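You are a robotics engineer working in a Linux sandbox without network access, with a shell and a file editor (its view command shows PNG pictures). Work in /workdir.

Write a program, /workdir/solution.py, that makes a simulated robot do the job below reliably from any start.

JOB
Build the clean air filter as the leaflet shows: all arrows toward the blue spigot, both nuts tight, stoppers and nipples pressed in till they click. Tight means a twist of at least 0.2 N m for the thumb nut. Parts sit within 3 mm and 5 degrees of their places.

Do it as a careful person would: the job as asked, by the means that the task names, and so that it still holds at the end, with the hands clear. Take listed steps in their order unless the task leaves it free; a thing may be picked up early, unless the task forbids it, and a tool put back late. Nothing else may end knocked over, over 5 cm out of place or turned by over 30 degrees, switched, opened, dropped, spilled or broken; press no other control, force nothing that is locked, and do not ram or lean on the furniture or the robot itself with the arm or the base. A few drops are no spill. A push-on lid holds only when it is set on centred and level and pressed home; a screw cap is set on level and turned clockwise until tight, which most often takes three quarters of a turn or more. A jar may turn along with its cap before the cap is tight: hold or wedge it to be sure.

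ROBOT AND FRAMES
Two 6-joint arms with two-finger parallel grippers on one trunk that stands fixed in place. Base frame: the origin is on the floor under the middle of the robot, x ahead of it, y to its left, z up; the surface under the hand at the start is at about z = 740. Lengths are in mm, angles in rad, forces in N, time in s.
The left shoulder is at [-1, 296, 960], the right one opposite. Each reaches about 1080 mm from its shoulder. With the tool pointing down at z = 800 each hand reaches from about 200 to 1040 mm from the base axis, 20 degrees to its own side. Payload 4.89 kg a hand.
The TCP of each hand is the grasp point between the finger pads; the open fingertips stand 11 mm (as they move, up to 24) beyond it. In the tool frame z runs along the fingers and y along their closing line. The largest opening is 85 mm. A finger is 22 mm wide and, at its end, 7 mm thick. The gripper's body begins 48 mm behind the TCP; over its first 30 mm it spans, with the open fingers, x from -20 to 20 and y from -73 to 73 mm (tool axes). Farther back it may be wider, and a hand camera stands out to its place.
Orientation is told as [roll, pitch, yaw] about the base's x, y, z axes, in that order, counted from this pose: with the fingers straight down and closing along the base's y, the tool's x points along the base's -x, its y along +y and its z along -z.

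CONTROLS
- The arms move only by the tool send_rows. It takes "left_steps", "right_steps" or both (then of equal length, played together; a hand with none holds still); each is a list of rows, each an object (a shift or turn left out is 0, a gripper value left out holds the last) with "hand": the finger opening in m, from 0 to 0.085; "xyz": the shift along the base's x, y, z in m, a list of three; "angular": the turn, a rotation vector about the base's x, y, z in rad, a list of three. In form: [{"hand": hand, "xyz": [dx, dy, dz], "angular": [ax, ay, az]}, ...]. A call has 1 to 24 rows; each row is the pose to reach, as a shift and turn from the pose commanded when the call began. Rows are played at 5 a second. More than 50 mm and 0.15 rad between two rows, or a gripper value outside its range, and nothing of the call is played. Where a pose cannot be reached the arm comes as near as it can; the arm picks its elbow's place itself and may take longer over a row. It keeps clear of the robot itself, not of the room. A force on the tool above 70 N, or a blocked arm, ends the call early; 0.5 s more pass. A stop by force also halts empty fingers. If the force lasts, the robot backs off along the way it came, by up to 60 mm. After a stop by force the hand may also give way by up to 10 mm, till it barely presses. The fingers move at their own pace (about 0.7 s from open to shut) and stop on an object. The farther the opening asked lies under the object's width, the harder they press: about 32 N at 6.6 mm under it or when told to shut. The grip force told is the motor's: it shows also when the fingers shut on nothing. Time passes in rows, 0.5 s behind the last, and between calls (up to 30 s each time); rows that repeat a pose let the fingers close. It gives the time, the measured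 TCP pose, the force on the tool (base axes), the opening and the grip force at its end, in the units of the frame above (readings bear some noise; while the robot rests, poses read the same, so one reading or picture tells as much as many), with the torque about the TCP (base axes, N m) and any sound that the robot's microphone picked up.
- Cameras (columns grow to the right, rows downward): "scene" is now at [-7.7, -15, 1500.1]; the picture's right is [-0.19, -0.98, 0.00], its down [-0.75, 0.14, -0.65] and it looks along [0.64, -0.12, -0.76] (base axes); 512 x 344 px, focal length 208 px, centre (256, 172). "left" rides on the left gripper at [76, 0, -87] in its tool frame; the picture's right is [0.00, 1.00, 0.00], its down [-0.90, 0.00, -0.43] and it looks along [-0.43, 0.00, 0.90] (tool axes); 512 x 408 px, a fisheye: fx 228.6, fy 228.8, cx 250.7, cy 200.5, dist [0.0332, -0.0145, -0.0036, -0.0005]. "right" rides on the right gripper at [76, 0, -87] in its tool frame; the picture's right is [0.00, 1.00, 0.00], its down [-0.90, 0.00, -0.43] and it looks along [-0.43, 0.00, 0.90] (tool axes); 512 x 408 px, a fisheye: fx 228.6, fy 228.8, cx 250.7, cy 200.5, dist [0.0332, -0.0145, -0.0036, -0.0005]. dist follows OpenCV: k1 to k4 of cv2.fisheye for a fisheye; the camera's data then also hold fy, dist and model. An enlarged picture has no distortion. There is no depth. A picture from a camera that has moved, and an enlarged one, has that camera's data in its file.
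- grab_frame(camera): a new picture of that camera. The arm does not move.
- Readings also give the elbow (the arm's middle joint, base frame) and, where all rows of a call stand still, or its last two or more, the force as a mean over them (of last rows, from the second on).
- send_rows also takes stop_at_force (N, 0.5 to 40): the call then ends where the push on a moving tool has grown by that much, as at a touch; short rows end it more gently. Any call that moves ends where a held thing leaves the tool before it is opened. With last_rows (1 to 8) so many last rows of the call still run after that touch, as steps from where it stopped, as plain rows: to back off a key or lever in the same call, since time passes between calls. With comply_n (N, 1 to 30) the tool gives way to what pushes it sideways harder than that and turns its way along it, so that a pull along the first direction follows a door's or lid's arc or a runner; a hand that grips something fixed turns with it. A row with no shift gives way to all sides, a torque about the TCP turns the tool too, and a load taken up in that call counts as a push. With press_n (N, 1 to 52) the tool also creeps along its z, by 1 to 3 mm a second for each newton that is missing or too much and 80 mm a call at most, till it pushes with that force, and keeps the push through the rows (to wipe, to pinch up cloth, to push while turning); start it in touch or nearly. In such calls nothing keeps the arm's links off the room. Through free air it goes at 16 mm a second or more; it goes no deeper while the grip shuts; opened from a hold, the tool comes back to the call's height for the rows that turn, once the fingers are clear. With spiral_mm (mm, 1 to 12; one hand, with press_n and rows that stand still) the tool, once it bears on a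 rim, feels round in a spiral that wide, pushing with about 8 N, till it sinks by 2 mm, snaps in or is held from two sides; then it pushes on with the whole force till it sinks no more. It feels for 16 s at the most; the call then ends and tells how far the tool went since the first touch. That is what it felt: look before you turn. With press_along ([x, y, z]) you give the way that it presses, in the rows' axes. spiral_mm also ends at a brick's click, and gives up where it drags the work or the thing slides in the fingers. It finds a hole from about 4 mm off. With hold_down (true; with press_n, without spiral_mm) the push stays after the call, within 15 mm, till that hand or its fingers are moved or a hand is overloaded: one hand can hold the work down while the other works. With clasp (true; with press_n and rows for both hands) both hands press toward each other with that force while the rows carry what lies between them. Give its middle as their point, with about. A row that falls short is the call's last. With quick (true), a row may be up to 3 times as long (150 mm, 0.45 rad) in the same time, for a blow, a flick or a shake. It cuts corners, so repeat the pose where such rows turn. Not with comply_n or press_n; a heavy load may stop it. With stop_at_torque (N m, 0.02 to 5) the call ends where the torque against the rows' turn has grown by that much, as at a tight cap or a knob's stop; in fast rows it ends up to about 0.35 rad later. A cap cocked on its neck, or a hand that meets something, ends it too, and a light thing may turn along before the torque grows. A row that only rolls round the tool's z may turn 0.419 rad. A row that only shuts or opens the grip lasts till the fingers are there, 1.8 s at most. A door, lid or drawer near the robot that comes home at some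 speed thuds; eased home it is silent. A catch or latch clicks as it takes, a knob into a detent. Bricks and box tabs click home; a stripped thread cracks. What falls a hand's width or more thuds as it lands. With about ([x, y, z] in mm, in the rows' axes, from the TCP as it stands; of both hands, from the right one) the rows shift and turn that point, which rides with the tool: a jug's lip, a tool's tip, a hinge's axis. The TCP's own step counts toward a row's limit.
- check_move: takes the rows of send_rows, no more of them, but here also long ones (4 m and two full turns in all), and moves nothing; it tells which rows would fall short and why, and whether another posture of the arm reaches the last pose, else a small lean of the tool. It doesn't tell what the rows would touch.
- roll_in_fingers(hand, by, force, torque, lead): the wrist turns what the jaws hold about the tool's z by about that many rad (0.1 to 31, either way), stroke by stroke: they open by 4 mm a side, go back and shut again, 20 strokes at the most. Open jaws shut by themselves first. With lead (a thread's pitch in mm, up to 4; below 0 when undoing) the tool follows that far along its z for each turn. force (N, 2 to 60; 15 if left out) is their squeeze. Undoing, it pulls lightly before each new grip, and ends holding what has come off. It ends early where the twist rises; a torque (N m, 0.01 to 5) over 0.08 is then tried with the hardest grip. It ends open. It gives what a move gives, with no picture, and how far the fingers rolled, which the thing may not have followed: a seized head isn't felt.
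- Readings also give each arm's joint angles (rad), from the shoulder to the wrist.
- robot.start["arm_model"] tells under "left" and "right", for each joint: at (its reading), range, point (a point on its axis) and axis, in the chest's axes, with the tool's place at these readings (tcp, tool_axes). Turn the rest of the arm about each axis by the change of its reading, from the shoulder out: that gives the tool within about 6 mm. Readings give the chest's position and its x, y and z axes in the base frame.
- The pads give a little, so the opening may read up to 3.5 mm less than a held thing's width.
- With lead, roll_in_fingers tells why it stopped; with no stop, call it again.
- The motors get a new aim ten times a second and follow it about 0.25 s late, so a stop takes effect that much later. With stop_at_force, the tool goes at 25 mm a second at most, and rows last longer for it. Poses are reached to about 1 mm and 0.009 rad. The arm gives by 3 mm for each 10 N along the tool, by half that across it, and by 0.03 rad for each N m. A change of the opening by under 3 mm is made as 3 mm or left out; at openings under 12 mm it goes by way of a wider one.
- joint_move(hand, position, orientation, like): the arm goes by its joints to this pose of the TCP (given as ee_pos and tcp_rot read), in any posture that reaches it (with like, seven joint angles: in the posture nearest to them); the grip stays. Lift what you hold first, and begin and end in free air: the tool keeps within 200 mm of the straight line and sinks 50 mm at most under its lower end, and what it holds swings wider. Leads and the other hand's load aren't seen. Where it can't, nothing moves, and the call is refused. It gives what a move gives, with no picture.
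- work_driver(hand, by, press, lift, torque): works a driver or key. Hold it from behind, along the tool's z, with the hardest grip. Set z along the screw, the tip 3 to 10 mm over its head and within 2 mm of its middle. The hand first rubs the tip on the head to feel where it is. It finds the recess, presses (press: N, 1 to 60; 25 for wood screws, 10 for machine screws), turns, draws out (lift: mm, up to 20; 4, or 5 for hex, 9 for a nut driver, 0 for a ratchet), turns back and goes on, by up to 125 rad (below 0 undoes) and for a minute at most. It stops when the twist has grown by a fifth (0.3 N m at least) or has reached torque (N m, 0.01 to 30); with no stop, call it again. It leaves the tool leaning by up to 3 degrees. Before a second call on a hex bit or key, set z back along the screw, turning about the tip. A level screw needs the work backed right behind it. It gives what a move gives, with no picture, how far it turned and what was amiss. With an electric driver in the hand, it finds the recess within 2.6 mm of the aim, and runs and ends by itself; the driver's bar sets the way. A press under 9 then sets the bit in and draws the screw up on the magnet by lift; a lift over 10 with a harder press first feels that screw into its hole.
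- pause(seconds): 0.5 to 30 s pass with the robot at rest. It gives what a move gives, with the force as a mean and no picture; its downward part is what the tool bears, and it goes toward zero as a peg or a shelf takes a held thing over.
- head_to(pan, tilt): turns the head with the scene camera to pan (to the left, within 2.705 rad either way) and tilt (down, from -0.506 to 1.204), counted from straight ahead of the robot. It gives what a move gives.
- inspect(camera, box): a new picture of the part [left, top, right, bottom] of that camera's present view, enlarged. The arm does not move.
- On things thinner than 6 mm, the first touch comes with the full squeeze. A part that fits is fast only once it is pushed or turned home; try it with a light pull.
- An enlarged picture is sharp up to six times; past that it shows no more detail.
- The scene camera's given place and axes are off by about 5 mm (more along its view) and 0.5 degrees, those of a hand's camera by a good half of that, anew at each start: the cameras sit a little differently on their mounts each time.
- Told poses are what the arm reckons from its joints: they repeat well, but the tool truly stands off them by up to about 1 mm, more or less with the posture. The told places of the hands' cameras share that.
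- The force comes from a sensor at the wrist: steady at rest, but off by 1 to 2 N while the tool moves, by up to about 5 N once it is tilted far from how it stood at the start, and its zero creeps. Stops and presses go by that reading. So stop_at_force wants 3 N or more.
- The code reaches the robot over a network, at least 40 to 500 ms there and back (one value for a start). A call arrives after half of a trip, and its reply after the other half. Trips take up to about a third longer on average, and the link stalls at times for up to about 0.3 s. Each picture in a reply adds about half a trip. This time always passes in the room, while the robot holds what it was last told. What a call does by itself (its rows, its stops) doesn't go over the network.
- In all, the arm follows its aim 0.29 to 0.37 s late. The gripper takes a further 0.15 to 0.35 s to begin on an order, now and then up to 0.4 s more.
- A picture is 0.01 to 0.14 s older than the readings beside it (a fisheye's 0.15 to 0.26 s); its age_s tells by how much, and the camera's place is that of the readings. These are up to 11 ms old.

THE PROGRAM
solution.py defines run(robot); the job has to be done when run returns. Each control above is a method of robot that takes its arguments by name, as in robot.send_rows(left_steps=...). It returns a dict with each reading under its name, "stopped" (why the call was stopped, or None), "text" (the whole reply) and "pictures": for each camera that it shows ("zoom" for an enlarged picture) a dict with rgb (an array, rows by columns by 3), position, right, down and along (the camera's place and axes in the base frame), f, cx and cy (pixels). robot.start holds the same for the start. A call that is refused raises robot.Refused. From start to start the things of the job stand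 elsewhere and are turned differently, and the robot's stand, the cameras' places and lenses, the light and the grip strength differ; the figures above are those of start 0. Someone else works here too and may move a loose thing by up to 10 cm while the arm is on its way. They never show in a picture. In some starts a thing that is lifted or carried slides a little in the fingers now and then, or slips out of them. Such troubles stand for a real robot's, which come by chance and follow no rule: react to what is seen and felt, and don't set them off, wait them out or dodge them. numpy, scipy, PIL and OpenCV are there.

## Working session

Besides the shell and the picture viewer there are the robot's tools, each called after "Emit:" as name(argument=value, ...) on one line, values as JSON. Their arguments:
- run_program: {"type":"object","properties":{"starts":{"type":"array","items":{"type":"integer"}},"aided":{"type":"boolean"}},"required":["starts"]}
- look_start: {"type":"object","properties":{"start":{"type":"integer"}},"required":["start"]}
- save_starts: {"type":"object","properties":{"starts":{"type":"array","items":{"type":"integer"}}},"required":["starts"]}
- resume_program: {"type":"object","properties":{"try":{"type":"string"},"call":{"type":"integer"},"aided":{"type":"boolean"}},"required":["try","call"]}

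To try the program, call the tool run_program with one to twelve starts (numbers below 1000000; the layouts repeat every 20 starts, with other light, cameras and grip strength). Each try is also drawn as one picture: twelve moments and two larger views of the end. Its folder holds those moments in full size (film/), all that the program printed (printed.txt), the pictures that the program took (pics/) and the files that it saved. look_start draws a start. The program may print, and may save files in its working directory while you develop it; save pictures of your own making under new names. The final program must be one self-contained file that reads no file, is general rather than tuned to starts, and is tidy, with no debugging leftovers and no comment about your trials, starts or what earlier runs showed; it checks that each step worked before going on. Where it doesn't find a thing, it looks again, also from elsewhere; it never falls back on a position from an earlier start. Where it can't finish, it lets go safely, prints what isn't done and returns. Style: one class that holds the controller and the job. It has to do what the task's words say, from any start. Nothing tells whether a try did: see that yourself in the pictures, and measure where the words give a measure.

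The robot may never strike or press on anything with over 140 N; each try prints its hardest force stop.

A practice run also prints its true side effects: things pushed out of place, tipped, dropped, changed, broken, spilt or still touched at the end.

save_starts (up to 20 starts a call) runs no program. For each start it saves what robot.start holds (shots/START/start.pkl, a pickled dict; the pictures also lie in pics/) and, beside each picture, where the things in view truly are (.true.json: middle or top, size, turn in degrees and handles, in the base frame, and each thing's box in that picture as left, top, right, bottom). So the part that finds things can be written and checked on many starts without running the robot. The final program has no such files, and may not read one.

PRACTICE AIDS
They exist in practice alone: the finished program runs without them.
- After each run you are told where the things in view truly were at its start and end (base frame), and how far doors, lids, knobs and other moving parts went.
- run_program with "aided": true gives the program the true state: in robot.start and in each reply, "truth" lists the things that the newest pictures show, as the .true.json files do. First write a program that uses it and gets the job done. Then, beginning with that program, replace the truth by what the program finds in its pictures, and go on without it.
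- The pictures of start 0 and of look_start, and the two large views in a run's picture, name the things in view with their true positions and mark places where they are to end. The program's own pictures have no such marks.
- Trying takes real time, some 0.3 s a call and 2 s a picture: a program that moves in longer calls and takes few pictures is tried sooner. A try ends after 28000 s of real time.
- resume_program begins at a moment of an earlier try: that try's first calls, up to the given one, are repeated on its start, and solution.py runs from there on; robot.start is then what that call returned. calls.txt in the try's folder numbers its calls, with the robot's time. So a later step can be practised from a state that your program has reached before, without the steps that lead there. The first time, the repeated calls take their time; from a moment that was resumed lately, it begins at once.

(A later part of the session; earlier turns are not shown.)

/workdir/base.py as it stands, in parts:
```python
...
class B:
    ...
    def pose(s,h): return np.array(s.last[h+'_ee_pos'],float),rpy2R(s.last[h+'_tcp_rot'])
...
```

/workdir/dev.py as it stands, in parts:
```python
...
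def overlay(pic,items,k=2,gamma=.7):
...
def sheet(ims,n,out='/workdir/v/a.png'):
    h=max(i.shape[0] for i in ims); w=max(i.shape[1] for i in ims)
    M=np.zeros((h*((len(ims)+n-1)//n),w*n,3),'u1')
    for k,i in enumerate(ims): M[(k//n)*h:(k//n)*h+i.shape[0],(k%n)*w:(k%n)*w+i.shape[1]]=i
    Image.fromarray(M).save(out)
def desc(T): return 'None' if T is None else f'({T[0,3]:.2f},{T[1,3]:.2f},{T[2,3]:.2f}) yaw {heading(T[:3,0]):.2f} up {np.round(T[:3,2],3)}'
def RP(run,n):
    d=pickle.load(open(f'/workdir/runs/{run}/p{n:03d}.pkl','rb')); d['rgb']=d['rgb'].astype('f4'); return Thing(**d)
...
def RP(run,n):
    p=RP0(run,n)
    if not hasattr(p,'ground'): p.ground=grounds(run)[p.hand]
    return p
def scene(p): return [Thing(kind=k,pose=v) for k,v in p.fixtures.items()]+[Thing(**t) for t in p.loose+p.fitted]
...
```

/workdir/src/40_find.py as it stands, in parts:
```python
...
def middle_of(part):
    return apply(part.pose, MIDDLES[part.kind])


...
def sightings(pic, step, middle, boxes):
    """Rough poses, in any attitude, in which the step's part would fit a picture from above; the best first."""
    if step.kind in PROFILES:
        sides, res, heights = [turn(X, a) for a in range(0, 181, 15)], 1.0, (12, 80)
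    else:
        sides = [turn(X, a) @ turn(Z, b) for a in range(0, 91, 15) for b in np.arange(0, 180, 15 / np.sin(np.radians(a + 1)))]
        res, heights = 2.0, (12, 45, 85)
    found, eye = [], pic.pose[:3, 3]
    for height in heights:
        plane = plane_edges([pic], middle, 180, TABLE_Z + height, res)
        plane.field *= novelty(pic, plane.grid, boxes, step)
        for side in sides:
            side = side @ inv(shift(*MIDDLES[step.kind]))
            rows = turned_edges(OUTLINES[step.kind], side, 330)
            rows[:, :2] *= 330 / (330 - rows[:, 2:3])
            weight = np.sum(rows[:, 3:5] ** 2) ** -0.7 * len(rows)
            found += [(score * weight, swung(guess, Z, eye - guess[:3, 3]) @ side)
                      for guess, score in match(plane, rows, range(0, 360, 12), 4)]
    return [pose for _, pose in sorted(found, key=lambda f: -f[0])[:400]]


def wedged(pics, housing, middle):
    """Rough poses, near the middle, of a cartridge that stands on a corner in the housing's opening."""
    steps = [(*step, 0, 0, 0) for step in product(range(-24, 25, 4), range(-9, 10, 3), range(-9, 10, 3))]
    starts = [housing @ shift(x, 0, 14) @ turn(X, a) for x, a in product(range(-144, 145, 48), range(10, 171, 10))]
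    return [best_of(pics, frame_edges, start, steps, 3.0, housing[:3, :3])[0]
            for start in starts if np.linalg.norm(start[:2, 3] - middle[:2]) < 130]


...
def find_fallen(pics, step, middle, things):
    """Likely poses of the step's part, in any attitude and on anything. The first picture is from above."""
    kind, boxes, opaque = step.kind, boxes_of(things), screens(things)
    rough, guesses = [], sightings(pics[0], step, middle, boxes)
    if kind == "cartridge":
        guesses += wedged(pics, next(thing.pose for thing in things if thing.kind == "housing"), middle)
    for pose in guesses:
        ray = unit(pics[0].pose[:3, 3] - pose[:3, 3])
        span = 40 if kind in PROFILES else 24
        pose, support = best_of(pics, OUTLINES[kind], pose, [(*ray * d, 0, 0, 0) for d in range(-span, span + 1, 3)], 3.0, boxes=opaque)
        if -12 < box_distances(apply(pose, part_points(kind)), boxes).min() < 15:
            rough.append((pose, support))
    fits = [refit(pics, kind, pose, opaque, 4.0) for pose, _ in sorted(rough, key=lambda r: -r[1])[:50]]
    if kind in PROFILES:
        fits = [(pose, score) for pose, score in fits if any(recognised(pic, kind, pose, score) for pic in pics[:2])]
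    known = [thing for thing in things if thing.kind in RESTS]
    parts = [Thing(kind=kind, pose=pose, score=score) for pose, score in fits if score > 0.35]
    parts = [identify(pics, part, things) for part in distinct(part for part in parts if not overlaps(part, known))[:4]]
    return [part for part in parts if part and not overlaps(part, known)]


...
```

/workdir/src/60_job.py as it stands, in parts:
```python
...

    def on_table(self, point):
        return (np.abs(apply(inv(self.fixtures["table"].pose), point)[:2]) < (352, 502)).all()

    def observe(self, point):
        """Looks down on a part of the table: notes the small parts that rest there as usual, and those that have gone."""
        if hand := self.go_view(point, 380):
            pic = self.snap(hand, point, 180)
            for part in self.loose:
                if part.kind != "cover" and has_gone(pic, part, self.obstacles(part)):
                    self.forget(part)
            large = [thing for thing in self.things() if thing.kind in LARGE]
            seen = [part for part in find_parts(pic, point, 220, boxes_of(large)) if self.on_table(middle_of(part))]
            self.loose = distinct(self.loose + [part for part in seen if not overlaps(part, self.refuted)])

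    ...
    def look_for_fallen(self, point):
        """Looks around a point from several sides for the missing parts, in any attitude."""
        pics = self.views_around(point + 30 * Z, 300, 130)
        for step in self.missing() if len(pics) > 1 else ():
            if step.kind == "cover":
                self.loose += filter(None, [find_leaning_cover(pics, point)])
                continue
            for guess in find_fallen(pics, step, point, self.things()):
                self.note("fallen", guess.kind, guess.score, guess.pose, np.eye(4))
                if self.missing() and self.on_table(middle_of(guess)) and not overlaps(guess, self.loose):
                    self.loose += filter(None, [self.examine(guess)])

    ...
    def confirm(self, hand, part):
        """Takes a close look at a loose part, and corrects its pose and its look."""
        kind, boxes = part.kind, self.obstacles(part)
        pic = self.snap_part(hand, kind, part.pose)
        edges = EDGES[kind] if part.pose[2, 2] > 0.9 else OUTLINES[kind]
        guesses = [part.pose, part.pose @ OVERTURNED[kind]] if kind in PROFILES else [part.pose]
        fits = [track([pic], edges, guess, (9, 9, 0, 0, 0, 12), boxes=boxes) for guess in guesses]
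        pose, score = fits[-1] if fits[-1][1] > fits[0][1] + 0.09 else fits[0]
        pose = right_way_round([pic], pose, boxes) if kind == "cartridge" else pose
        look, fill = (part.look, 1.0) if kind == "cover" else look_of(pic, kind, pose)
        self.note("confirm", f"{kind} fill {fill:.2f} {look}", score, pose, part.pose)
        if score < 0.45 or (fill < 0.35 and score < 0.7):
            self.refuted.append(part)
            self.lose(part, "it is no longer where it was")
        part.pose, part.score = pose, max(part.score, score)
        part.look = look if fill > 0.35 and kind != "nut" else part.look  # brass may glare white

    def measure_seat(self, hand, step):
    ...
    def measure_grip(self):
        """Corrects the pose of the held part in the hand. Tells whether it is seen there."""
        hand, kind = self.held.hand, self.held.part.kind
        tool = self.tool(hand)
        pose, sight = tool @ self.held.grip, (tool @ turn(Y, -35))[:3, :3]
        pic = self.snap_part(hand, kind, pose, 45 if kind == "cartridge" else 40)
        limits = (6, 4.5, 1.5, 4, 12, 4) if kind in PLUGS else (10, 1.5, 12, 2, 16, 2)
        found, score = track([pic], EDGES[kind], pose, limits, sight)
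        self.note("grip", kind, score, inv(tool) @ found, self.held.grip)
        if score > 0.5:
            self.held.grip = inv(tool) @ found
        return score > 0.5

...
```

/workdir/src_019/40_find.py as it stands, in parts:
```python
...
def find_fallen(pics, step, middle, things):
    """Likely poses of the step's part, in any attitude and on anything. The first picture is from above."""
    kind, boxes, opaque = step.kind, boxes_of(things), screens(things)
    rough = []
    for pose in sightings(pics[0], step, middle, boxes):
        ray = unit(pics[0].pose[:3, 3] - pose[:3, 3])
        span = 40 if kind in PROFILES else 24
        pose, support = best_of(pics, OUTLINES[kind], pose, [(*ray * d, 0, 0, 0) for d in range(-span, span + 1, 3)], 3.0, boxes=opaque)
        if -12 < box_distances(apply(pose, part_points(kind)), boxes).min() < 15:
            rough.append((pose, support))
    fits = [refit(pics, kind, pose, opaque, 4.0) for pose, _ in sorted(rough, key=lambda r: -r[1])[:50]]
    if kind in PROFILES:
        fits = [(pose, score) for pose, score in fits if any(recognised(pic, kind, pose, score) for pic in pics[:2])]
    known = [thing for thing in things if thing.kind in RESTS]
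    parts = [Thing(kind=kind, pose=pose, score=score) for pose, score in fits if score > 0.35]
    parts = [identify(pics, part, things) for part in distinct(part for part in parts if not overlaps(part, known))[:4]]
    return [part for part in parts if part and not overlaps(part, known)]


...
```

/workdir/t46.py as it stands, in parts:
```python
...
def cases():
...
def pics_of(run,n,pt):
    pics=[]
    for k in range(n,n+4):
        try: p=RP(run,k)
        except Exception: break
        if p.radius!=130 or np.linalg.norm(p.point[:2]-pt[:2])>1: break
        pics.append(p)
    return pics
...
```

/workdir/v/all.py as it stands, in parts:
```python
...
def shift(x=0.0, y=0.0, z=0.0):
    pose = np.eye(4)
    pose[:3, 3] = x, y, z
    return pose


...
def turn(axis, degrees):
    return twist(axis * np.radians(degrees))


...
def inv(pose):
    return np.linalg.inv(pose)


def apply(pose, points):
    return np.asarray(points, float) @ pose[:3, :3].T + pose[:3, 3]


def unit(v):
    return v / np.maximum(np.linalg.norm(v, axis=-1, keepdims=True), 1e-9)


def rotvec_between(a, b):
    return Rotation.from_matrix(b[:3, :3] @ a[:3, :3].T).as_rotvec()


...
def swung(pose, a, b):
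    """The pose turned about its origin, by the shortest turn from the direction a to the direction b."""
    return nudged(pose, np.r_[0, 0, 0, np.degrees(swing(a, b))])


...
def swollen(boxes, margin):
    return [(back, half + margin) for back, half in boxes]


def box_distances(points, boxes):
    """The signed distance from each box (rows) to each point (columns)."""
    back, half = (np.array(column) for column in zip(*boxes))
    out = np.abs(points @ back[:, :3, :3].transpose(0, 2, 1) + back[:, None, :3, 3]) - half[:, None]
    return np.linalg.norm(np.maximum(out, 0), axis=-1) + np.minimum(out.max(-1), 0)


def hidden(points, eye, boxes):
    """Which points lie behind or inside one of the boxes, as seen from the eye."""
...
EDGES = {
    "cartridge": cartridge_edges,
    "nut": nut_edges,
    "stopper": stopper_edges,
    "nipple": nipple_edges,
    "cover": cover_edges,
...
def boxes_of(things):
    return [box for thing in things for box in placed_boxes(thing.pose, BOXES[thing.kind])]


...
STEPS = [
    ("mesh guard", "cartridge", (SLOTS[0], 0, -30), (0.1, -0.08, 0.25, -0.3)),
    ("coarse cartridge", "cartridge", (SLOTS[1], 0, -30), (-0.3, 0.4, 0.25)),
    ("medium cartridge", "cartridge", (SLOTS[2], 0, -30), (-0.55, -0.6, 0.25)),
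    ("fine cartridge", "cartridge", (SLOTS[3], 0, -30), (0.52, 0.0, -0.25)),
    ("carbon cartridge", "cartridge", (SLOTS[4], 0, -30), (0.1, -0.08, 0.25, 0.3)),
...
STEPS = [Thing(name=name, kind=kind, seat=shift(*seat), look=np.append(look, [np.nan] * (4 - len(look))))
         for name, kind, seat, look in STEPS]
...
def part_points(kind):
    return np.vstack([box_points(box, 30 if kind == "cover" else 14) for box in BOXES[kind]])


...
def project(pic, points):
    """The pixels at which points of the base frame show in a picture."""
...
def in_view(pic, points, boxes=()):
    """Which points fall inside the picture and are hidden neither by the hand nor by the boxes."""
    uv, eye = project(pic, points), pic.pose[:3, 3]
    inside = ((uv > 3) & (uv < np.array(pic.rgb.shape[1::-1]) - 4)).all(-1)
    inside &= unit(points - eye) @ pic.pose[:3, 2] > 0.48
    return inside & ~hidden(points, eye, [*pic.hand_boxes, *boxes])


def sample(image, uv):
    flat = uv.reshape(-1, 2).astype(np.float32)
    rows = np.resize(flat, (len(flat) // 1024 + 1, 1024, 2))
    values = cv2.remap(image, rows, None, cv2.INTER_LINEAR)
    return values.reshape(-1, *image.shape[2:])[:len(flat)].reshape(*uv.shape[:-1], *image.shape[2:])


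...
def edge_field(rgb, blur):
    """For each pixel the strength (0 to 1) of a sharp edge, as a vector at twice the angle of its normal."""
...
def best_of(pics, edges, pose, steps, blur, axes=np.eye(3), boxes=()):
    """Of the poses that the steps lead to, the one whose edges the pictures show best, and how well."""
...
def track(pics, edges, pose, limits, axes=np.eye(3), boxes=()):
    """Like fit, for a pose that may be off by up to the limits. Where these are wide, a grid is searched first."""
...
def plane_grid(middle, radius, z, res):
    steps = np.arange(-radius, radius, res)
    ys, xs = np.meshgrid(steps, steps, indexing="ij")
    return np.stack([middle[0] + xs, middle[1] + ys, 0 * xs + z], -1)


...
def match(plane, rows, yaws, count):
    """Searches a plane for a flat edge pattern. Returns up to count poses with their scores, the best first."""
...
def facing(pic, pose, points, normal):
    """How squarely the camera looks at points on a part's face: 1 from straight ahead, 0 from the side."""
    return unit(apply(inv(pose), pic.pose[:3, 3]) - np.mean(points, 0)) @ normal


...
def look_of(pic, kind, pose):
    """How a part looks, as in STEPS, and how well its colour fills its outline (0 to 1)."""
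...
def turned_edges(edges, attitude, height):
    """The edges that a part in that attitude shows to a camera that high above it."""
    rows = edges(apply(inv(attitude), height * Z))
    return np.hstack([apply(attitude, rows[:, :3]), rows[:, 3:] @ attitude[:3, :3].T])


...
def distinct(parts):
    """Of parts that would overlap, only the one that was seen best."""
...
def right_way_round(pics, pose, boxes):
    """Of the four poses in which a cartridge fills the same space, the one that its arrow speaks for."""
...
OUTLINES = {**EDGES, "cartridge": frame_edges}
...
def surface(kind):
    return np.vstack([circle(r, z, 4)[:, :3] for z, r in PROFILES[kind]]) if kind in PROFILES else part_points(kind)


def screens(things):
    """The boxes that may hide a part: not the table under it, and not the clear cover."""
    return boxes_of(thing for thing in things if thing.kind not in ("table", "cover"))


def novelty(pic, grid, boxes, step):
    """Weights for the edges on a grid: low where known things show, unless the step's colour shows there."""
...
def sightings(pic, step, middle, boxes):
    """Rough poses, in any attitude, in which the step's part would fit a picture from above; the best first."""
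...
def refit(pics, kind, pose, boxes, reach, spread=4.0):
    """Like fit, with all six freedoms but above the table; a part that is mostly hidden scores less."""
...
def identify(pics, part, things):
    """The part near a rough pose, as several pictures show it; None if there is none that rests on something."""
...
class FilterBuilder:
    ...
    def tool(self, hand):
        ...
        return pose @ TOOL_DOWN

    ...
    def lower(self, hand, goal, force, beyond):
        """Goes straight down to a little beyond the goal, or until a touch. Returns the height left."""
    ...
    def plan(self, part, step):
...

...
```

View /workdir/v/a.png

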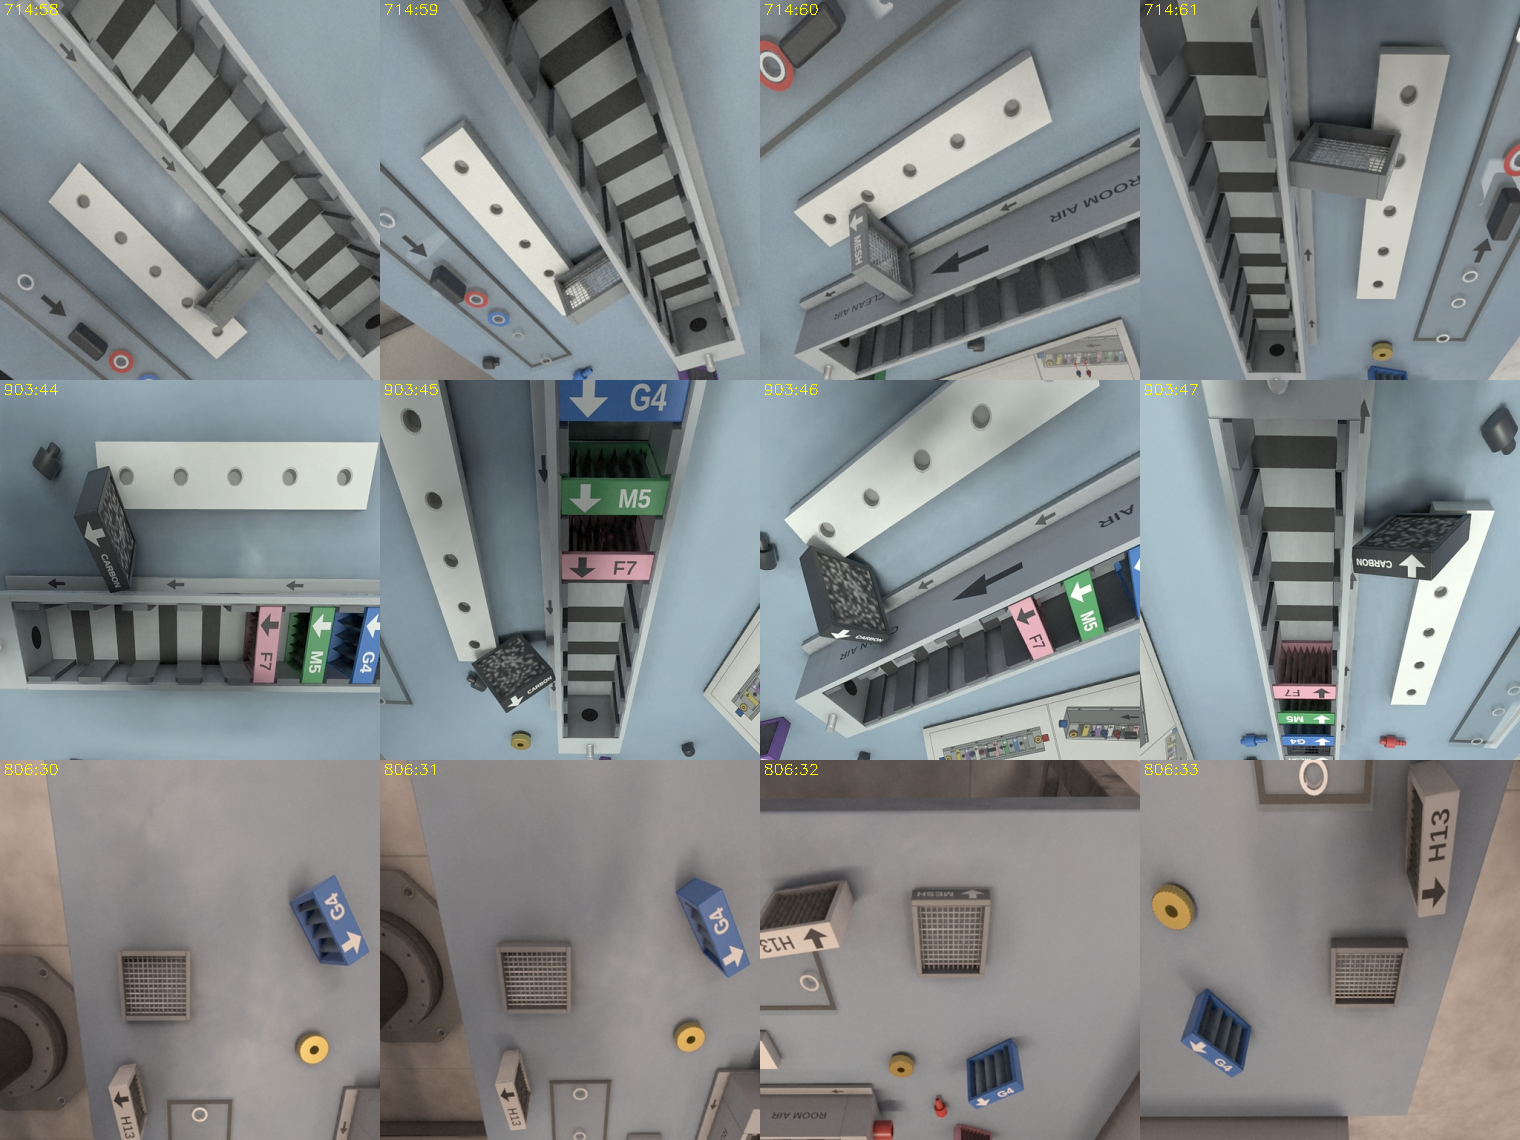

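```bash
cd /workdir && cat > t48.py <<'E'
import sys
from t46 import *
import dev
def sight(pic, step, middle, boxes, heights):
    sides = [turn(X, a) @ turn(Z, b) for a in range(0, 91, 15) for b in np.arange(0, 180, 15 / np.sin(np.radians(a + 1)))]
    found, eye = [], pic.pose[:3, 3]
    F=swung(shift(*middle),Z,eye-middle); R=F.copy(); R[:3,3]=0
    for height in heights:
        grid=apply(F,plane_grid((0,0),150,height,2.0))
        seen=cv2.erode(in_view(pic,grid).astype('u1'),np.ones((3,3)))
        pixel=(np.linalg.norm(eye-middle)-height)/pic.focal[0]
        image = sample(cv2.GaussianBlur(pic.rgb, (0, 0), max(0.8 / pixel, 0.3)), project(pic, grid))
        plane=Thing(grid=grid,res=2.0,field=(edge_field(image,1.0)@[1,1j]*seen*novelty(pic,grid,boxes,step)).astype('c8'))
        for side in sides:
            rows = turned_edges(frame_edges, side, 330)
            rows[:, :2] *= 330 / (330 - rows[:, 2:3])
            weight = np.sum(rows[:, 3:5] ** 2) ** -0.7 * len(rows)
            for guess, score in match(plane, rows, range(0, 360, 12), 4):
                g=shift(*guess[:3,3])@R@shift(*-guess[:3,3])@guess
                found.append((score*weight,swung(g,F[:3,2],eye-g[:3,3])@side))
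    return [pose for _, pose in sorted(found, key=lambda f: -f[0])]
for i,(run,n,pt,st,c,tr,h) in enumerate(cases()):
    if i%2!=int(sys.argv[1]): continue
    if st.name[:3] not in('mes','car') or (abs(h[1])>90) or abs(h[0])>200: continue
    pics=pics_of(run,n,pt); out=[]; outA=[]
    for p in pics:
        eye=p.pose[:3,3]; f=lambda S:[i for i,s in enumerate(S) if np.degrees(np.arccos(min(1,unit(s[:3,3]-eye)@unit(c-eye))))<1.0 and np.linalg.norm(s[:3,3]-c)<30][:2]
        out.append(f(sight(p,st,pt,boxes_of(scene(p)),(-25,15,50,85))))
        outA.append(f(sightings(p,st,pt,boxes_of(scene(p)))))
    print(run[:3],run[-3:],n,st.name[:6],np.round(h),'B',out,'A',outA,flush=True)
E
(python t48.py 0 all 10 > v/c0.txt 2>&1 & python t48.py 1 all 10 > v/c1.txt 2>&1; wait); sort v/c0.txt v/c1.txt
cat > t44.py <<'E'
from dev import *
run='019_start806'
pics=[RP(run,k) for k in range(30,34)]
st=STEPS[0]; things=scene(pics[0]); boxes=boxes_of(things); opaque=screens(things)
tr=[np.array(t['centre']) for t in pics[0].truth if 'mesh' in str(t).lower()][0]
best=max((refit(pics,'cartridge',shift(*tr)@turn(Z,a)@turn(Y,90),opaque,4.0) for a in range(0,180,10)),key=lambda f:f[1])
print(desc(best[0]),best[1],[round(refit([q],'cartridge',best[0],opaque,1.0,.7)[1],2) for q in pics])
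r=identify(pics,Thing(kind='cartridge',pose=best[0]),things); print(r and (desc(r.pose),r.score,r.look))
P=right_way_round(pics,best[0],opaque)
print([(look_of(q,'cartridge',P),round(facing(q,P,[Z],Z),2)) for q in pics])
E
python t44.py
```

```text
018 714 58 mesh g [ 53. -70. -28.] B [[], [29, 35], [], [69]] A [[], [15, 48], [], [5, 75]]
019 801 61 mesh g [39.  0. 17.] B [[], [142, 154], [], []] A [[], [], [], []]
019 801 81 mesh g [39.  0. 17.] B [[], [], [], [69, 77]] A [[], [], [140], []]
019 806 80 mesh g [-128.  -79.  -51.] B [[10, 11], [1, 3], [38, 58], [0, 5]] A [[0, 1], [0, 1], [9, 14], [0, 1]]
020 903 44 carbon [ 95. -74. -27.] B [[], [4, 6], [29, 41], []] A [[], [95, 124], [11, 13], []]
020 903 77 carbon [ 95. -74. -27.] B [[130, 180], [0, 2], [15, 18], []] A [[52, 63], [344], [85, 114], []]
020 905 46 mesh g [100.  79. -60.] B [[11, 12], [0, 1], [0, 1], [1, 3]] A [[43, 56], [1, 2], [0, 1], [0, 1]]
020 907 109 carbon [72.  1.  9.] B [[], [113, 138], [69, 180], []] A [[], [37], [55, 93], []]
020 907 81 carbon [72.  1.  9.] B [[], [], [57, 111], []] A [[], [152], [], []]
020 915 51 carbon [ 73.  88. -60.] B [[0, 1], [0, 1], [2, 3], [1, 2]] A [[8, 11], [8, 11], [37, 107], [10, 11]]
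(471.53,206.64,747.52) yaw -120.73 up [-1.    0.    0.01] 0.7834787157874875 [0.84, 0.74, 0.86, 0.75]
('(473.81,206.34,753.49) yaw -97.77 up [ 0.  1. -0.]', np.float64(0.6709762010156256), array([ 0.09, -0.07,   nan,   nan]))
[((array([ 0.09, -0.05,   nan,   nan]), 1.0), np.float64(-0.09)), ((array([ 0.07, -0.03,   nan,   nan]), 1.0), np.float64(-0.09)), ((array([ 0.04,  0.01,  0.25, -0.25], dtype=float32), 1.0), np.float64(0.47)), ((array([ 0.08, -0.02,   nan,   nan]), 1.0), np.float64(-0.1))]
```

```bash
cd /workdir && cat >> t44.py <<'E'
for t in things:
    d=box_distances(apply(best[0],surface('cartridge')),boxes_of([t])).min()
    if d<15: print(t.kind,desc(t.pose),round(d,1),getattr(t,'score',0))
print([(t['name'],t['centre']) for t in pics[0].truth if np.linalg.norm(np.array(t['centre'])-tr)<110])
E
python t44.py | tail -4; grep -v "^   #" runs/019_start806/log.txt | sed -n 7,24p | cut -c1-200
```

```text
[((array([ 0.09, -0.05,   nan,   nan]), 1.0), np.float64(-0.09)), ((array([ 0.07, -0.03,   nan,   nan]), 1.0), np.float64(-0.09)), ((array([ 0.04,  0.01,  0.25, -0.25], dtype=float32), 1.0), np.float64(0.47)), ((array([ 0.08, -0.02,   nan,   nan]), 1.0), np.float64(-0.1))]
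table (752.13,-74.04,740.00) yaw -0.01 up [0. 0. 1.] 1.0 0
cartridge (470.22,194.89,770.00) yaw -91.18 up [0. 0. 1.] -6.4 0.5866635777658696
[('mesh guard', [473.0, 206.0, 748.0]), ('absolute cartridge', [448.0, 108.0, 770.0])]
SURVEY BEGIN [14] lost_at None ['mesh guard', 'coarse cartridge', 'medium cartridge', 'fine cartridge', 'carbon cartridge', 'absolute cartridge', 'safety cartridge', 'flow straightener', 'cover', 'thu
  [15] #31 t59 relocate cover 0.79 d [0. 0. 0.] r [0. 0. 0.] (511.5,-92.4,748.0) yaw -89.9 up [0. 0. 1.]
SURVEY t 98.9 [22] cover 512,-92 1.00; flow st 785,-27 0.92; coarse  604,250 0.92; medium  813,-370 0.85; mesh gu 615,-491 0.82; safety  777,-150 0.79; carbon  499,-393 0.75; absolut 447,108 0.73; fin
PLAN mesh guard at [ 615.11 -491.45  770.  ] up [0. 0. 1.] right w55.0 o69.0 tilt 30>30 cam low cost 9.6 relay [502.19 206.02 770.  ] 1.1s #46
  [23] #49 t111 confirm cartridge fill 1.00 [ 0.1  -0.1   0.25 -0.32] 0.66 d [0.33 0.56 0.  ] r [0.   0.   0.61] 
  [23] #52 t117 grasp cartridge 54.70 d [-0.14  0.57 -0.63] r [ 0.05 -0.24  0.08] 
  [24] #56 t127 grip cartridge 0.77 d [-3.76  0.09  6.81] r [-0.37 16.5   0.17] 
PLAN mesh guard at [502.19 206.02 770.  ] up [0. 0. 1.] right w16.0 o30.0 tilt 0>0 cam low cost 3.3 direct 0.2s #62
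  [25] #65 t144 confirm cartridge fill 1.00 [-0.01 -0.03   nan   nan] 0.36 d [-9.41 -4.47  0.  ] r [-180.      1.22   -0.  ] 
TROUBLE [26] #66 t144.1 mesh guard: it is no longer where it was; tool (502.2,205.2,841.7) yaw 90.1 up [ 0.  0. -1.] w 49.6
  [27] #69 t149 seat housing 0.89 d [-0.3  -0.03  0.  ] r [0.   0.   0.02] 
  [28] #70 t149 seated cartridge fill 1.00 unl 0.57 0.31 d [0.07 0.04 0.08] r [0.   0.   0.01] 
SURVEY BEGIN [28] lost_at [502.19 206.02 770.  ] ['mesh guard']
LOOKFALLEN [30] [502.19 206.02 740.  ] ['mesh guard']
LOOKFALLEN [57] [472.17 136.03 740.  ] ['mesh guard']
  [60] #140 t367 fallen cartridge 0.77 d [472.88 206.49 747.52] r [ 127.23    0.12 -127.23] (472.9,206.5,747.5) yaw -16.0 up [-1. -0. -0.]
  [64] #149 t416 examine cartridge 0.77 d [0.57 0.14 0.28] r [-0.  -0.  -0.1] (473.4,206.6,747.8) yaw -178.5 up [-1. -0. -0.]
SURVEY t 415.7 [64] cover 512,-92 1.00; flow st 785,-27 0.92; coarse  604,250 0.92; carbon  499,-393 0.90; medium  813,-370 0.88; safety  778,-150 0.87; fine ca 760,238 0.84; absolut 446,108 0.77; thu
```

```bash
cd /workdir && python - <<'E'
import glob,re,numpy as np
tot=0
for f in sorted(glob.glob('runs/0[12]*_*/log.txt')):
    if int(f[5:8])<16: continue
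    L=open(f).read().split('\n'); first=False
    for j,l in enumerate(L):
        if l.startswith('PLAN'): plan=l; first=True
        m=re.match(r'\s+\[(\d+)\].* grip cartridge ([\d.]+) d \[(.*?)\] r \[(.*?)\]',l)
        if m and first:
            first=False; tot+=1
            r=np.array(m.group(4).split(),float); d=np.array(m.group(3).split(),float)
            if abs(r[1])>4:
                nx=next(x for x in L[j+1:] if ' insert ' in x or x.startswith(('TROUBLE','PLAN')))
                print(f[5:8],f[14:17],m.group(1),plan.split()[1],re.search(r'w\d+.*cam \w+',plan).group(0),m.group(2),d,r[1],'->',re.sub(r'.* insert cartridge (\S+).*',r'ins \1',nx)[:40])
print(tot)
E
```

```text
016 506 24 mesh w55.0 o69.0 tilt 30>30 cam low 0.78 [-4.45 -0.18  3.88] 16.88 -> PLAN mesh guard at [462.04 245.32 770.  
019 804 45 carbon w16.0 o30.0 tilt 15>15 cam high 0.88 [-3.58 -0.4  -3.41] -9.21 -> ins 58.99
019 806 24 mesh w55.0 o69.0 tilt 30>30 cam low 0.77 [-3.76  0.09  6.81] 16.5 -> PLAN mesh guard at [502.19 206.02 770.  
019 808 61 medium w55.0 o69.0 tilt 30>38 cam high 0.80 [-0.27  0.24 -0.91] -4.25 -> PLAN medium cartridge at [ 650.61 -452.4
020 917 26 mesh w16.0 o30.0 tilt 0>0 cam low 0.59 [ 4.89 -0.02  7.63] 7.77 -> ins 56.20
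540
```

```bash
cd /workdir && cat > t49.py <<'E'
from dev import *
ims=[]
for run,n in (('016_start506',24),('019_start804',45),('019_start806',24),('019_start808',61),('020_start917',26)):
    p=RP(run,n); tool=p.tool; pose=tool@p.held[1]; sight=(tool@turn(Y,-35))[:3,:3]
    a=track([p],EDGES['cartridge'],pose,(10,1.5,12,2,16,2),sight); b=track([p],EDGES['cartridge'],pose,(10,1.5,12,2,3,2),sight)
    f=lambda x:(round(x[1],2),(inv(tool)@x[0]-p.held[1])[:3,3],np.degrees(rotvec_between(p.held[1],inv(tool)@x[0])))
    print(run,f(a),f(b))
    tr=[t for t in p.truth or [] if np.linalg.norm(np.array(t['centre'])-pose[:3,3])<25]; print('   truth',tr[:1] and (tr[0]['centre'],tr[0].get('tilt')),a[0][:3,3],b[0][:3,3])
    ims+=[cv2.resize(overlay(p,[('cartridge',x[0])],2),(380,380),interpolation=cv2.INTER_AREA) for x in (a,b)]
sheet(ims,4)
E
python t49.py
```

```text
016_start506 (0.7, array([-0.42, -0.45,  0.54]), array([-0.09,  0.51, -0.52])) (0.7, array([-0.4 , -0.45,  0.51]), array([-0.11,  0.45, -0.52]))
   truth [] [462.82 245.43 805.24] [462.79 245.43 805.25]
019_start804 (0.88, array([-3.58, -0.4 , -3.41]), array([-0.34, -9.21, -0.14])) (0.8, array([-0.42, -0.71,  1.87]), array([ 0.19,  0.53, -0.21]))
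   truth ([756.0, -100.0, 872.0], 0) [759.97 -99.69 874.55] [ 755.54 -100.02  870.29]
019_start806 (0.77, array([-3.76,  0.09,  6.81]), array([-0.37, 16.5 ,  0.17])) (0.72, array([0.33, 0.22, 3.45]), array([-0.26,  0.01,  0.2 ]))
   truth ([504.0, 206.0, 803.0], 0) [508.68 205.83 801.46] [503.46 205.97 802.34]
019_start808 (0.8, array([-0.27,  0.24, -0.91]), array([ 0.43, -4.25, -0.33])) (0.94, array([-0.69,  0.25, -0.5 ]), array([-0.1 , -0.16, -0.28]))
   truth ([649.0, -451.0, 784.0], 90) [ 649.8  -451.8   783.56] [ 649.88 -451.79  782.98]
020_start917 (0.59, array([ 4.89, -0.02,  7.63]), array([ 0.95,  7.77, -0.25])) (0.88, array([-0.28,  0.55,  8.  ]), array([-0.15,  0.54,  0.15]))
   truth ([709.0, 29.0, 865.0], 0) [703.18  27.67 864.4 ] [708.12  29.3  864.  ]
```

View /workdir/v/a.png

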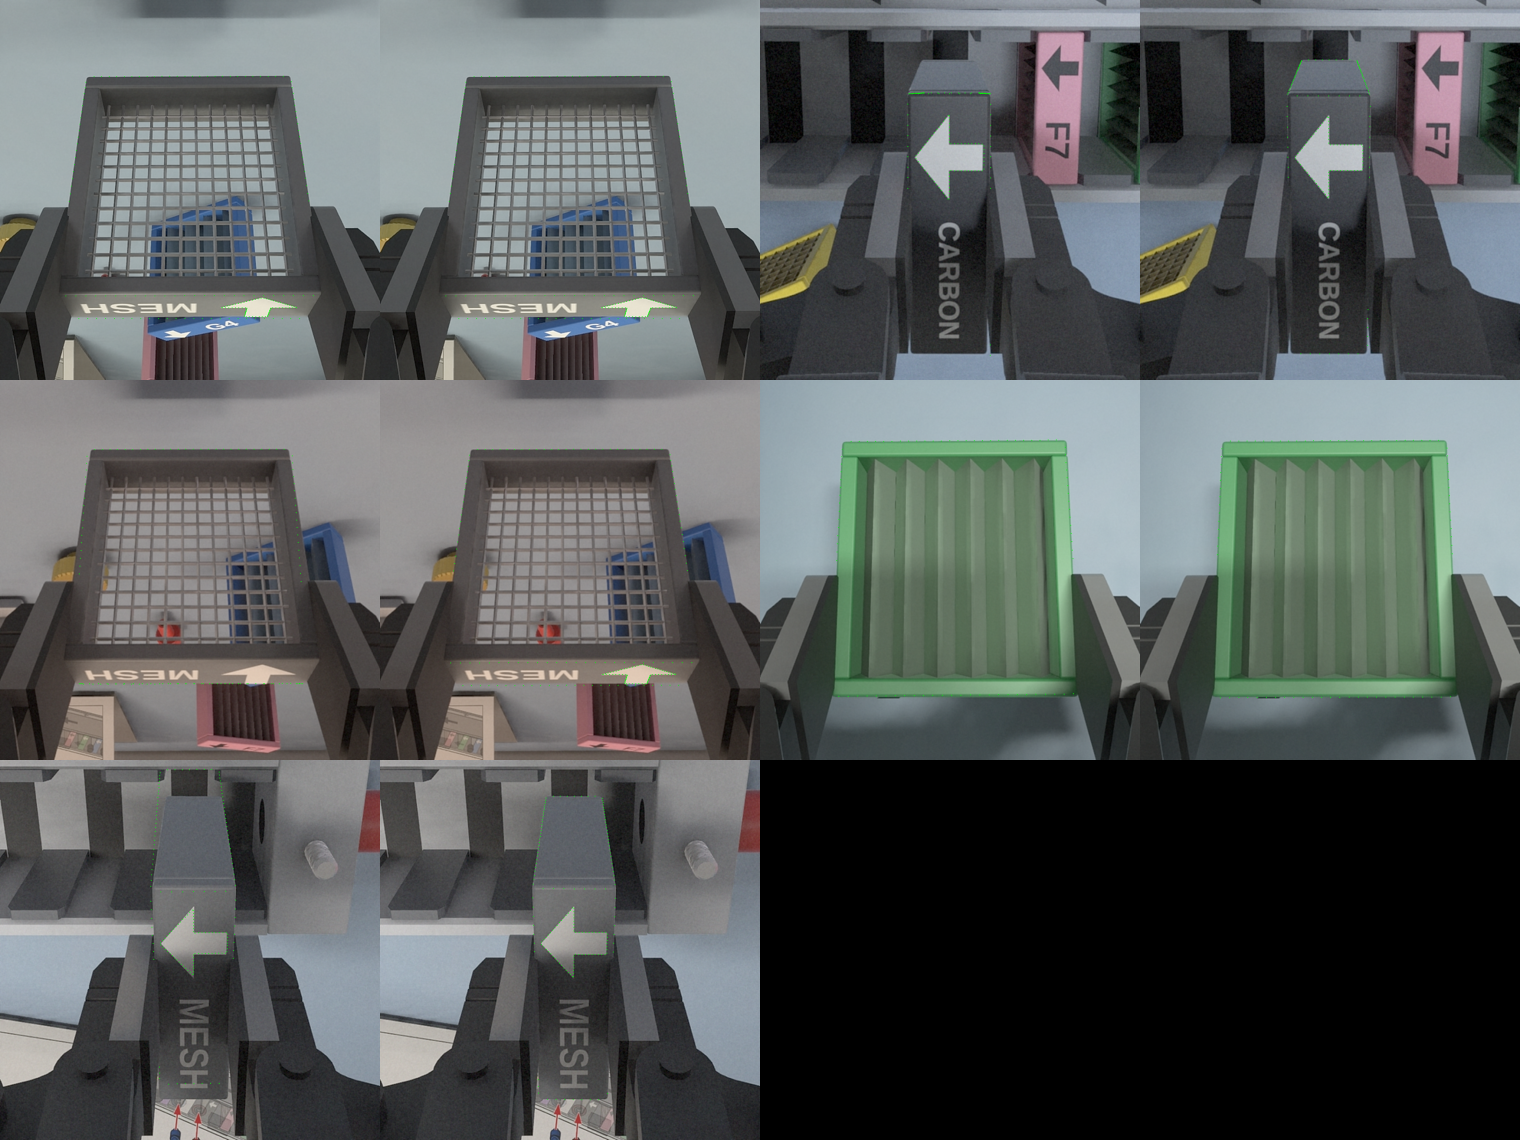

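```bash
cd /workdir && python - <<'E'
def sub(f,a,b):
    s=open(f).read(); assert s.count(a)==1,(f,a,s.count(a)); open(f,'w').write(s.replace(a,b))
sub('src/60_job.py','''        found, score = track([pic], EDGES[kind], pose, limits, sight)
''','''        found, score = track([pic], EDGES[kind], pose, limits, sight)
        if kind == "cartridge":  # it slides more readily than it turns
            slid = track([pic], EDGES[kind], pose, (10, 1.5, 12, 2, 4, 2), sight)
            found, score = slid if slid[1] > score - 0.12 else (found, score)
''')
sub('src/60_job.py','''        part.look = look if fill > 0.35 and kind != "nut" else part.look  # brass may glare white
''','''        screened = pose[2, 2] < 0.9 and hidden(apply(pose, surface(kind)), pic.pose[:3, 3], swollen(boxes, -3)).any()
        part.look = part.look if screened or fill < 0.35 or kind == "nut" else look  # brass may glare white
''')
sub('src/60_job.py','''    def on_table(self, point):
        return (np.abs(apply(inv(self.fixtures["table"].pose), point)[:2]) < (352, 502)).all()
''','''    def on_table(self, part):
        margin = 12 if part.kind == "cartridge" else -2
        return (np.abs(apply(inv(self.fixtures["table"].pose), middle_of(part))[:2]) + margin < (350, 500)).all()
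''')
sub('src/60_job.py','self.on_table(middle_of(part))','self.on_table(part)')
sub('src/60_job.py','self.on_table(middle_of(guess))','self.on_table(guess)')
sub('src/40_find.py','''    rough, guesses = [], sightings(pics[0], step, middle, boxes)
    if kind == "cartridge":
        guesses += wedged(pics, next(thing.pose for thing in things if thing.kind == "housing"), middle)
    for pose in guesses:
        ray = unit(pics[0].pose[:3, 3] - pose[:3, 3])
''','''    rough = []
    guesses = [(pic, pose) for pic, count in zip(pics, (300, 170, 170, 170)) for pose in sightings(pic, step, middle, boxes)[:count]]
    if kind == "cartridge":
        housing = next(thing.pose for thing in things if thing.kind == "housing")
        guesses += [(pics[0], pose) for pose in wedged(pics, housing, middle)]
    for pic, pose in guesses:
        ray = unit(pic.pose[:3, 3] - pose[:3, 3])
''')
sub('src/40_find.py','key=lambda f: -f[0])[:400]]','key=lambda f: -f[0])]')
sub('src/40_find.py','would fit a picture from above; the best first','would fit a picture; the best first')
E
(python t46.py 0 all 10 > v/b0.txt 2>&1 &  sleep 2; python t46.py 1 all 10 > v/b1.txt 2>&1; wait); sort v/b0.txt v/b1.txt
```

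```text
Still running in the background as job /tmp/bash_jobs.1000/a51b572146ae (pid 10933).
```

```bash
cd /workdir && sleep 30; sort v/b0.txt v/b1.txt
```

```text
015 408 43 fine c [-44.  -4.   9.] 90 OK 0.91 others 0 80s
015 412 36 coarse [-127.    1.   30.] 0 OK 0.81 others 0 80s
015 418 74 safety [287.  72. -60.] 90 OK 0.87 others 0 54s
018 704 107 mesh g [-324.  101.  -60.] 90 OK 0.80 others 0 57s
018 704 53 mesh g [-325.  100.  -60.] 90 OK 0.79 others 0 61s
018 711 57 flow s [-142. -131.  -52.] 74 OK 0.96 others 0 68s
018 713 28 mesh g [280. -51. -60.] 90 OK 0.82 others 0 43s
018 713 59 mesh g [280. -51. -60.] 90 OK 0.80 others 0 72s
018 714 58 mesh g [ 53. -70. -28.] 74 MISS others 0 73s
018 717 49 absolu [-84. -65. -55.] 91 OK 0.93 others 0 71s
019 801 61 mesh g [39.  0. 17.] 49 OK 0.73 others 0 79s
019 801 81 mesh g [39.  0. 17.] 49 OK 0.74 others 0 56s
019 806 103 mesh g [-240. -144.  -60.] 90 OK 0.74 others 0 67s
019 806 126 mesh g [-286. -197.  -38.] 0 OK 0.80 others 0 69s
019 806 30 mesh g [-285. -226.  -60.] 90 MISS others 0 82s
019 806 57 mesh g [-285. -226.  -60.] 90 OK 0.77 others 1 73s
019 806 80 mesh g [-128.  -79.  -51.] 75 OK 0.79 others 0 69s
019 808 48 medium [174. -61. -38.] 23 OK 0.85 others 0 92s
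019 810 130 medium [-20.  69. -56.] 81 MISS others 0 96s
019 810 37 medium [-22.  69. -56.] 81 OK 0.89 others 0 118s
019 815 80 coarse [ 184. -123.  -41.] 90 OK 0.85 others 0 88s
019 818 65 medium [318. -55. -60.] 90 OK 0.93 others 0 89s
020 902 53 safety [251.  18. -60.] 90 OK 0.88 others 0 71s
020 902 85 flow s [ -3.  71. -56.] 98 OK 0.92 others 0 96s
020 903 44 carbon [ 95. -74. -27.] 34 MISS others 0 109s
020 903 77 carbon [ 95. -74. -27.] 34 OK 0.61 others 0 106s
020 905 46 mesh g [100.  79. -60.] 90 OK 0.68 others 0 119s
020 907 109 carbon [72.  1.  9.] 90 MISS others 0 129s
020 907 54 carbon [107. 104. -60.] 90 OK 0.79 others 0 110s
020 907 81 carbon [72.  1.  9.] 90 MISS others 0 124s
```

```bash
cd /workdir && kill -- -$(cat /tmp/bash_jobs.1000/a51b572146ae/pid); cat > t50.py <<'E'
import sys
from t46 import *
want=sys.argv[4].split(',')
for i,(run,n,pt,st,c,tr,h) in enumerate(cases()):
    if f'{run[-3:]}:{n}' not in want: continue
    pics=pics_of(run,n,pt); things=scene(pics[0]); boxes=boxes_of(things); opaque=screens(things); kind='cartridge'
    guesses=[(k,r,pose) for k,pic in enumerate(pics) for r,pose in enumerate(sightings(pic,st,pt,boxes)[:250])]
    rough=[]
    for k,r,pose in guesses:
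        ray=unit(pics[k].pose[:3,3]-pose[:3,3])
        pose,support=best_of(pics,OUTLINES[kind],pose,[(*ray*d,0,0,0) for d in range(-24,25,3)],3.0,boxes=opaque)
        dist=box_distances(apply(pose,part_points(kind)),boxes).min()
        rough.append((pose,support,dist,k,r))
    pickle.dump(rough,open(f'v/rough_{run[-3:]}_{n}.pkl','wb'))
    ok=sorted([r for r in rough if -12<r[2]<15],key=lambda r:-r[1])
    print(run,n,len(ok),'support at 0,50',round(ok[0][1],3),round(ok[50][1],3),'dist of top50',np.round(np.percentile([r[2] for r in ok[:50]],[10,50,90])),'distinct',len(distinct(Thing(kind=kind,pose=r[0],score=r[1]) for r in ok[:50])))
    for j,r in enumerate(ok):
        if np.linalg.norm(r[0][:3,3]-c)<10:
            p,s=refit(pics,kind,r[0],opaque,4.0); print('   rank',j,'sup %.3f'%r[1],'view',r[3],r[4],'refit %.2f'%s,'off %.0f'%np.linalg.norm(p[:3,3]-c))
    print('   top refits',[round(refit(pics,kind,r[0],opaque,4.0)[1],2) for r in ok[:50:4]])
E
(python t50.py 0 all 18 714:58,907:81 > v/c0.txt 2>&1 & python t50.py 1 all 18 903:44,907:109 > v/c1.txt 2>&1; wait); cat v/c0.txt v/c1.txt | cut -c1-160
```

```text
018_start714 58 463 support at 0,50 0.226 0.124 dist of top50 [-10.  -6.  -3.] distinct 13
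   rank 59 sup 0.117 view 3 12 refit 0.40 off 8
   rank 100 sup 0.098 view 3 64 refit 0.62 off 2
   rank 104 sup 0.097 view 1 15 refit 0.44 off 5
   rank 108 sup 0.095 view 3 70 refit 0.51 off 4
   rank 116 sup 0.092 view 3 75 refit 0.38 off 4
   rank 131 sup 0.087 view 3 57 refit 0.31 off 9
   rank 163 sup 0.079 view 3 87 refit 0.36 off 8
   rank 173 sup 0.077 view 3 55 refit 0.33 off 3
   rank 199 sup 0.071 view 3 78 refit 0.30 off 4
   rank 390 sup 0.042 view 3 5 refit 0.41 off 7
   top refits [0.29, 0.32, np.float64(0.24), 0.27, 0.34, 0.38, 0.37, 0.34, 0.33, 0.36, 0.36, 0.25, np.float64(0.31)]
020_start907 81 487 support at 0,50 0.225 0.138 dist of top50 [-8. -6. -4.] distinct 9
   rank 252 sup 0.061 view 2 92 refit 0.29 off 9
   rank 276 sup 0.056 view 1 181 refit 0.26 off 6
   rank 280 sup 0.054 view 2 65 refit 0.30 off 12
   rank 282 sup 0.054 view 2 136 refit 0.27 off 9
   rank 293 sup 0.052 view 1 134 refit 0.31 off 3
   rank 295 sup 0.051 view 2 91 refit 0.27 off 4
   rank 321 sup 0.046 view 2 90 refit 0.27 off 4
   top refits [0.55, np.float64(0.66), 0.6, 0.48, 0.54, 0.44, np.float64(0.49), 0.48, 0.38, 0.48, 0.5, 0.39, 0.4]
020_start903 44 546 support at 0,50 0.242 0.137 dist of top50 [-11.  -6.  -5.] distinct 12
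   rank 88 sup 0.100 view 2 227 refit 0.69 off 1
   rank 89 sup 0.098 view 2 11 refit 0.32 off 5
   rank 104 sup 0.090 view 2 27 refit 0.29 off 1
   rank 105 sup 0.090 view 2 203 refit 0.37 off 7
   rank 108 sup 0.089 view 1 225 refit 0.33 off 12
   rank 109 sup 0.089 view 1 193 refit 0.69 off 1
   rank 120 sup 0.086 view 2 13 refit 0.27 off 2
   rank 124 sup 0.084 view 2 78 refit 0.27 off 4
   rank 129 sup 0.081 view 1 230 refit 0.32 off 12
   rank 180 sup 0.069 view 3 209 refit 0.33 off 9
   rank 188 sup 0.068 view 1 171 refit 0.33 off 4
   rank 190 sup 0.067 view 1 96 refit 0.33 off 8
   rank 217 sup 0.063 view 2 159 refit 0.25 off 3
   rank 250 sup 0.059 view 3 96 refit 0.27 off 10
   rank 258 sup 0.058 view 3 97 refit 0.27 off 10
   rank 287 sup 0.054 view 2 64 refit 0.25 off 11
   rank 293 sup 0.053 view 3 142 refit 0.30 off 6
   rank 306 sup 0.052 view 2 152 refit 0.25 off 11
   rank 311 sup 0.051 view 3 179 refit 0.26 off 7
   rank 348 sup 0.045 view 2 96 refit 0.20 off 6
   rank 351 sup 0.045 view 2 107 refit 0.24 off 9
   rank 368 sup 0.043 view 3 230 refit 0.28 off 12
   rank 374 sup 0.042 view 2 106 refit 0.24 off 9
   top refits [0.46, 0.57, np.float64(0.29), 0.47, 0.42, 0.32, np.float64(0.24), 0.44, 0.32, 0.51, 0.48, np.float64(0.51), 0.31]
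020_start907 109 494 support at 0,50 0.24 0.135 dist of top50 [-8. -5. -4.] distinct 8
   rank 223 sup 0.074 view 1 135 refit 0.40 off 4
   rank 248 sup 0.068 view 1 40 refit 0.30 off 5
   rank 257 sup 0.066 view 1 65 refit 0.32 off 8
   rank 287 sup 0.059 view 2 66 refit 0.25 off 8
   rank 304 sup 0.057 view 2 96 refit 0.29 off 12
   rank 357 sup 0.047 view 1 49 refit 0.30 off 10
   rank 390 sup 0.042 view 1 142 refit 0.29 off 11
   rank 393 sup 0.041 view 1 143 refit 0.25 off 5
   top refits [0.62, 0.61, 0.47, 0.46, 0.52, 0.42, 0.52, 0.39, 0.39, 0.42, 0.29, 0.38, 0.48]
```

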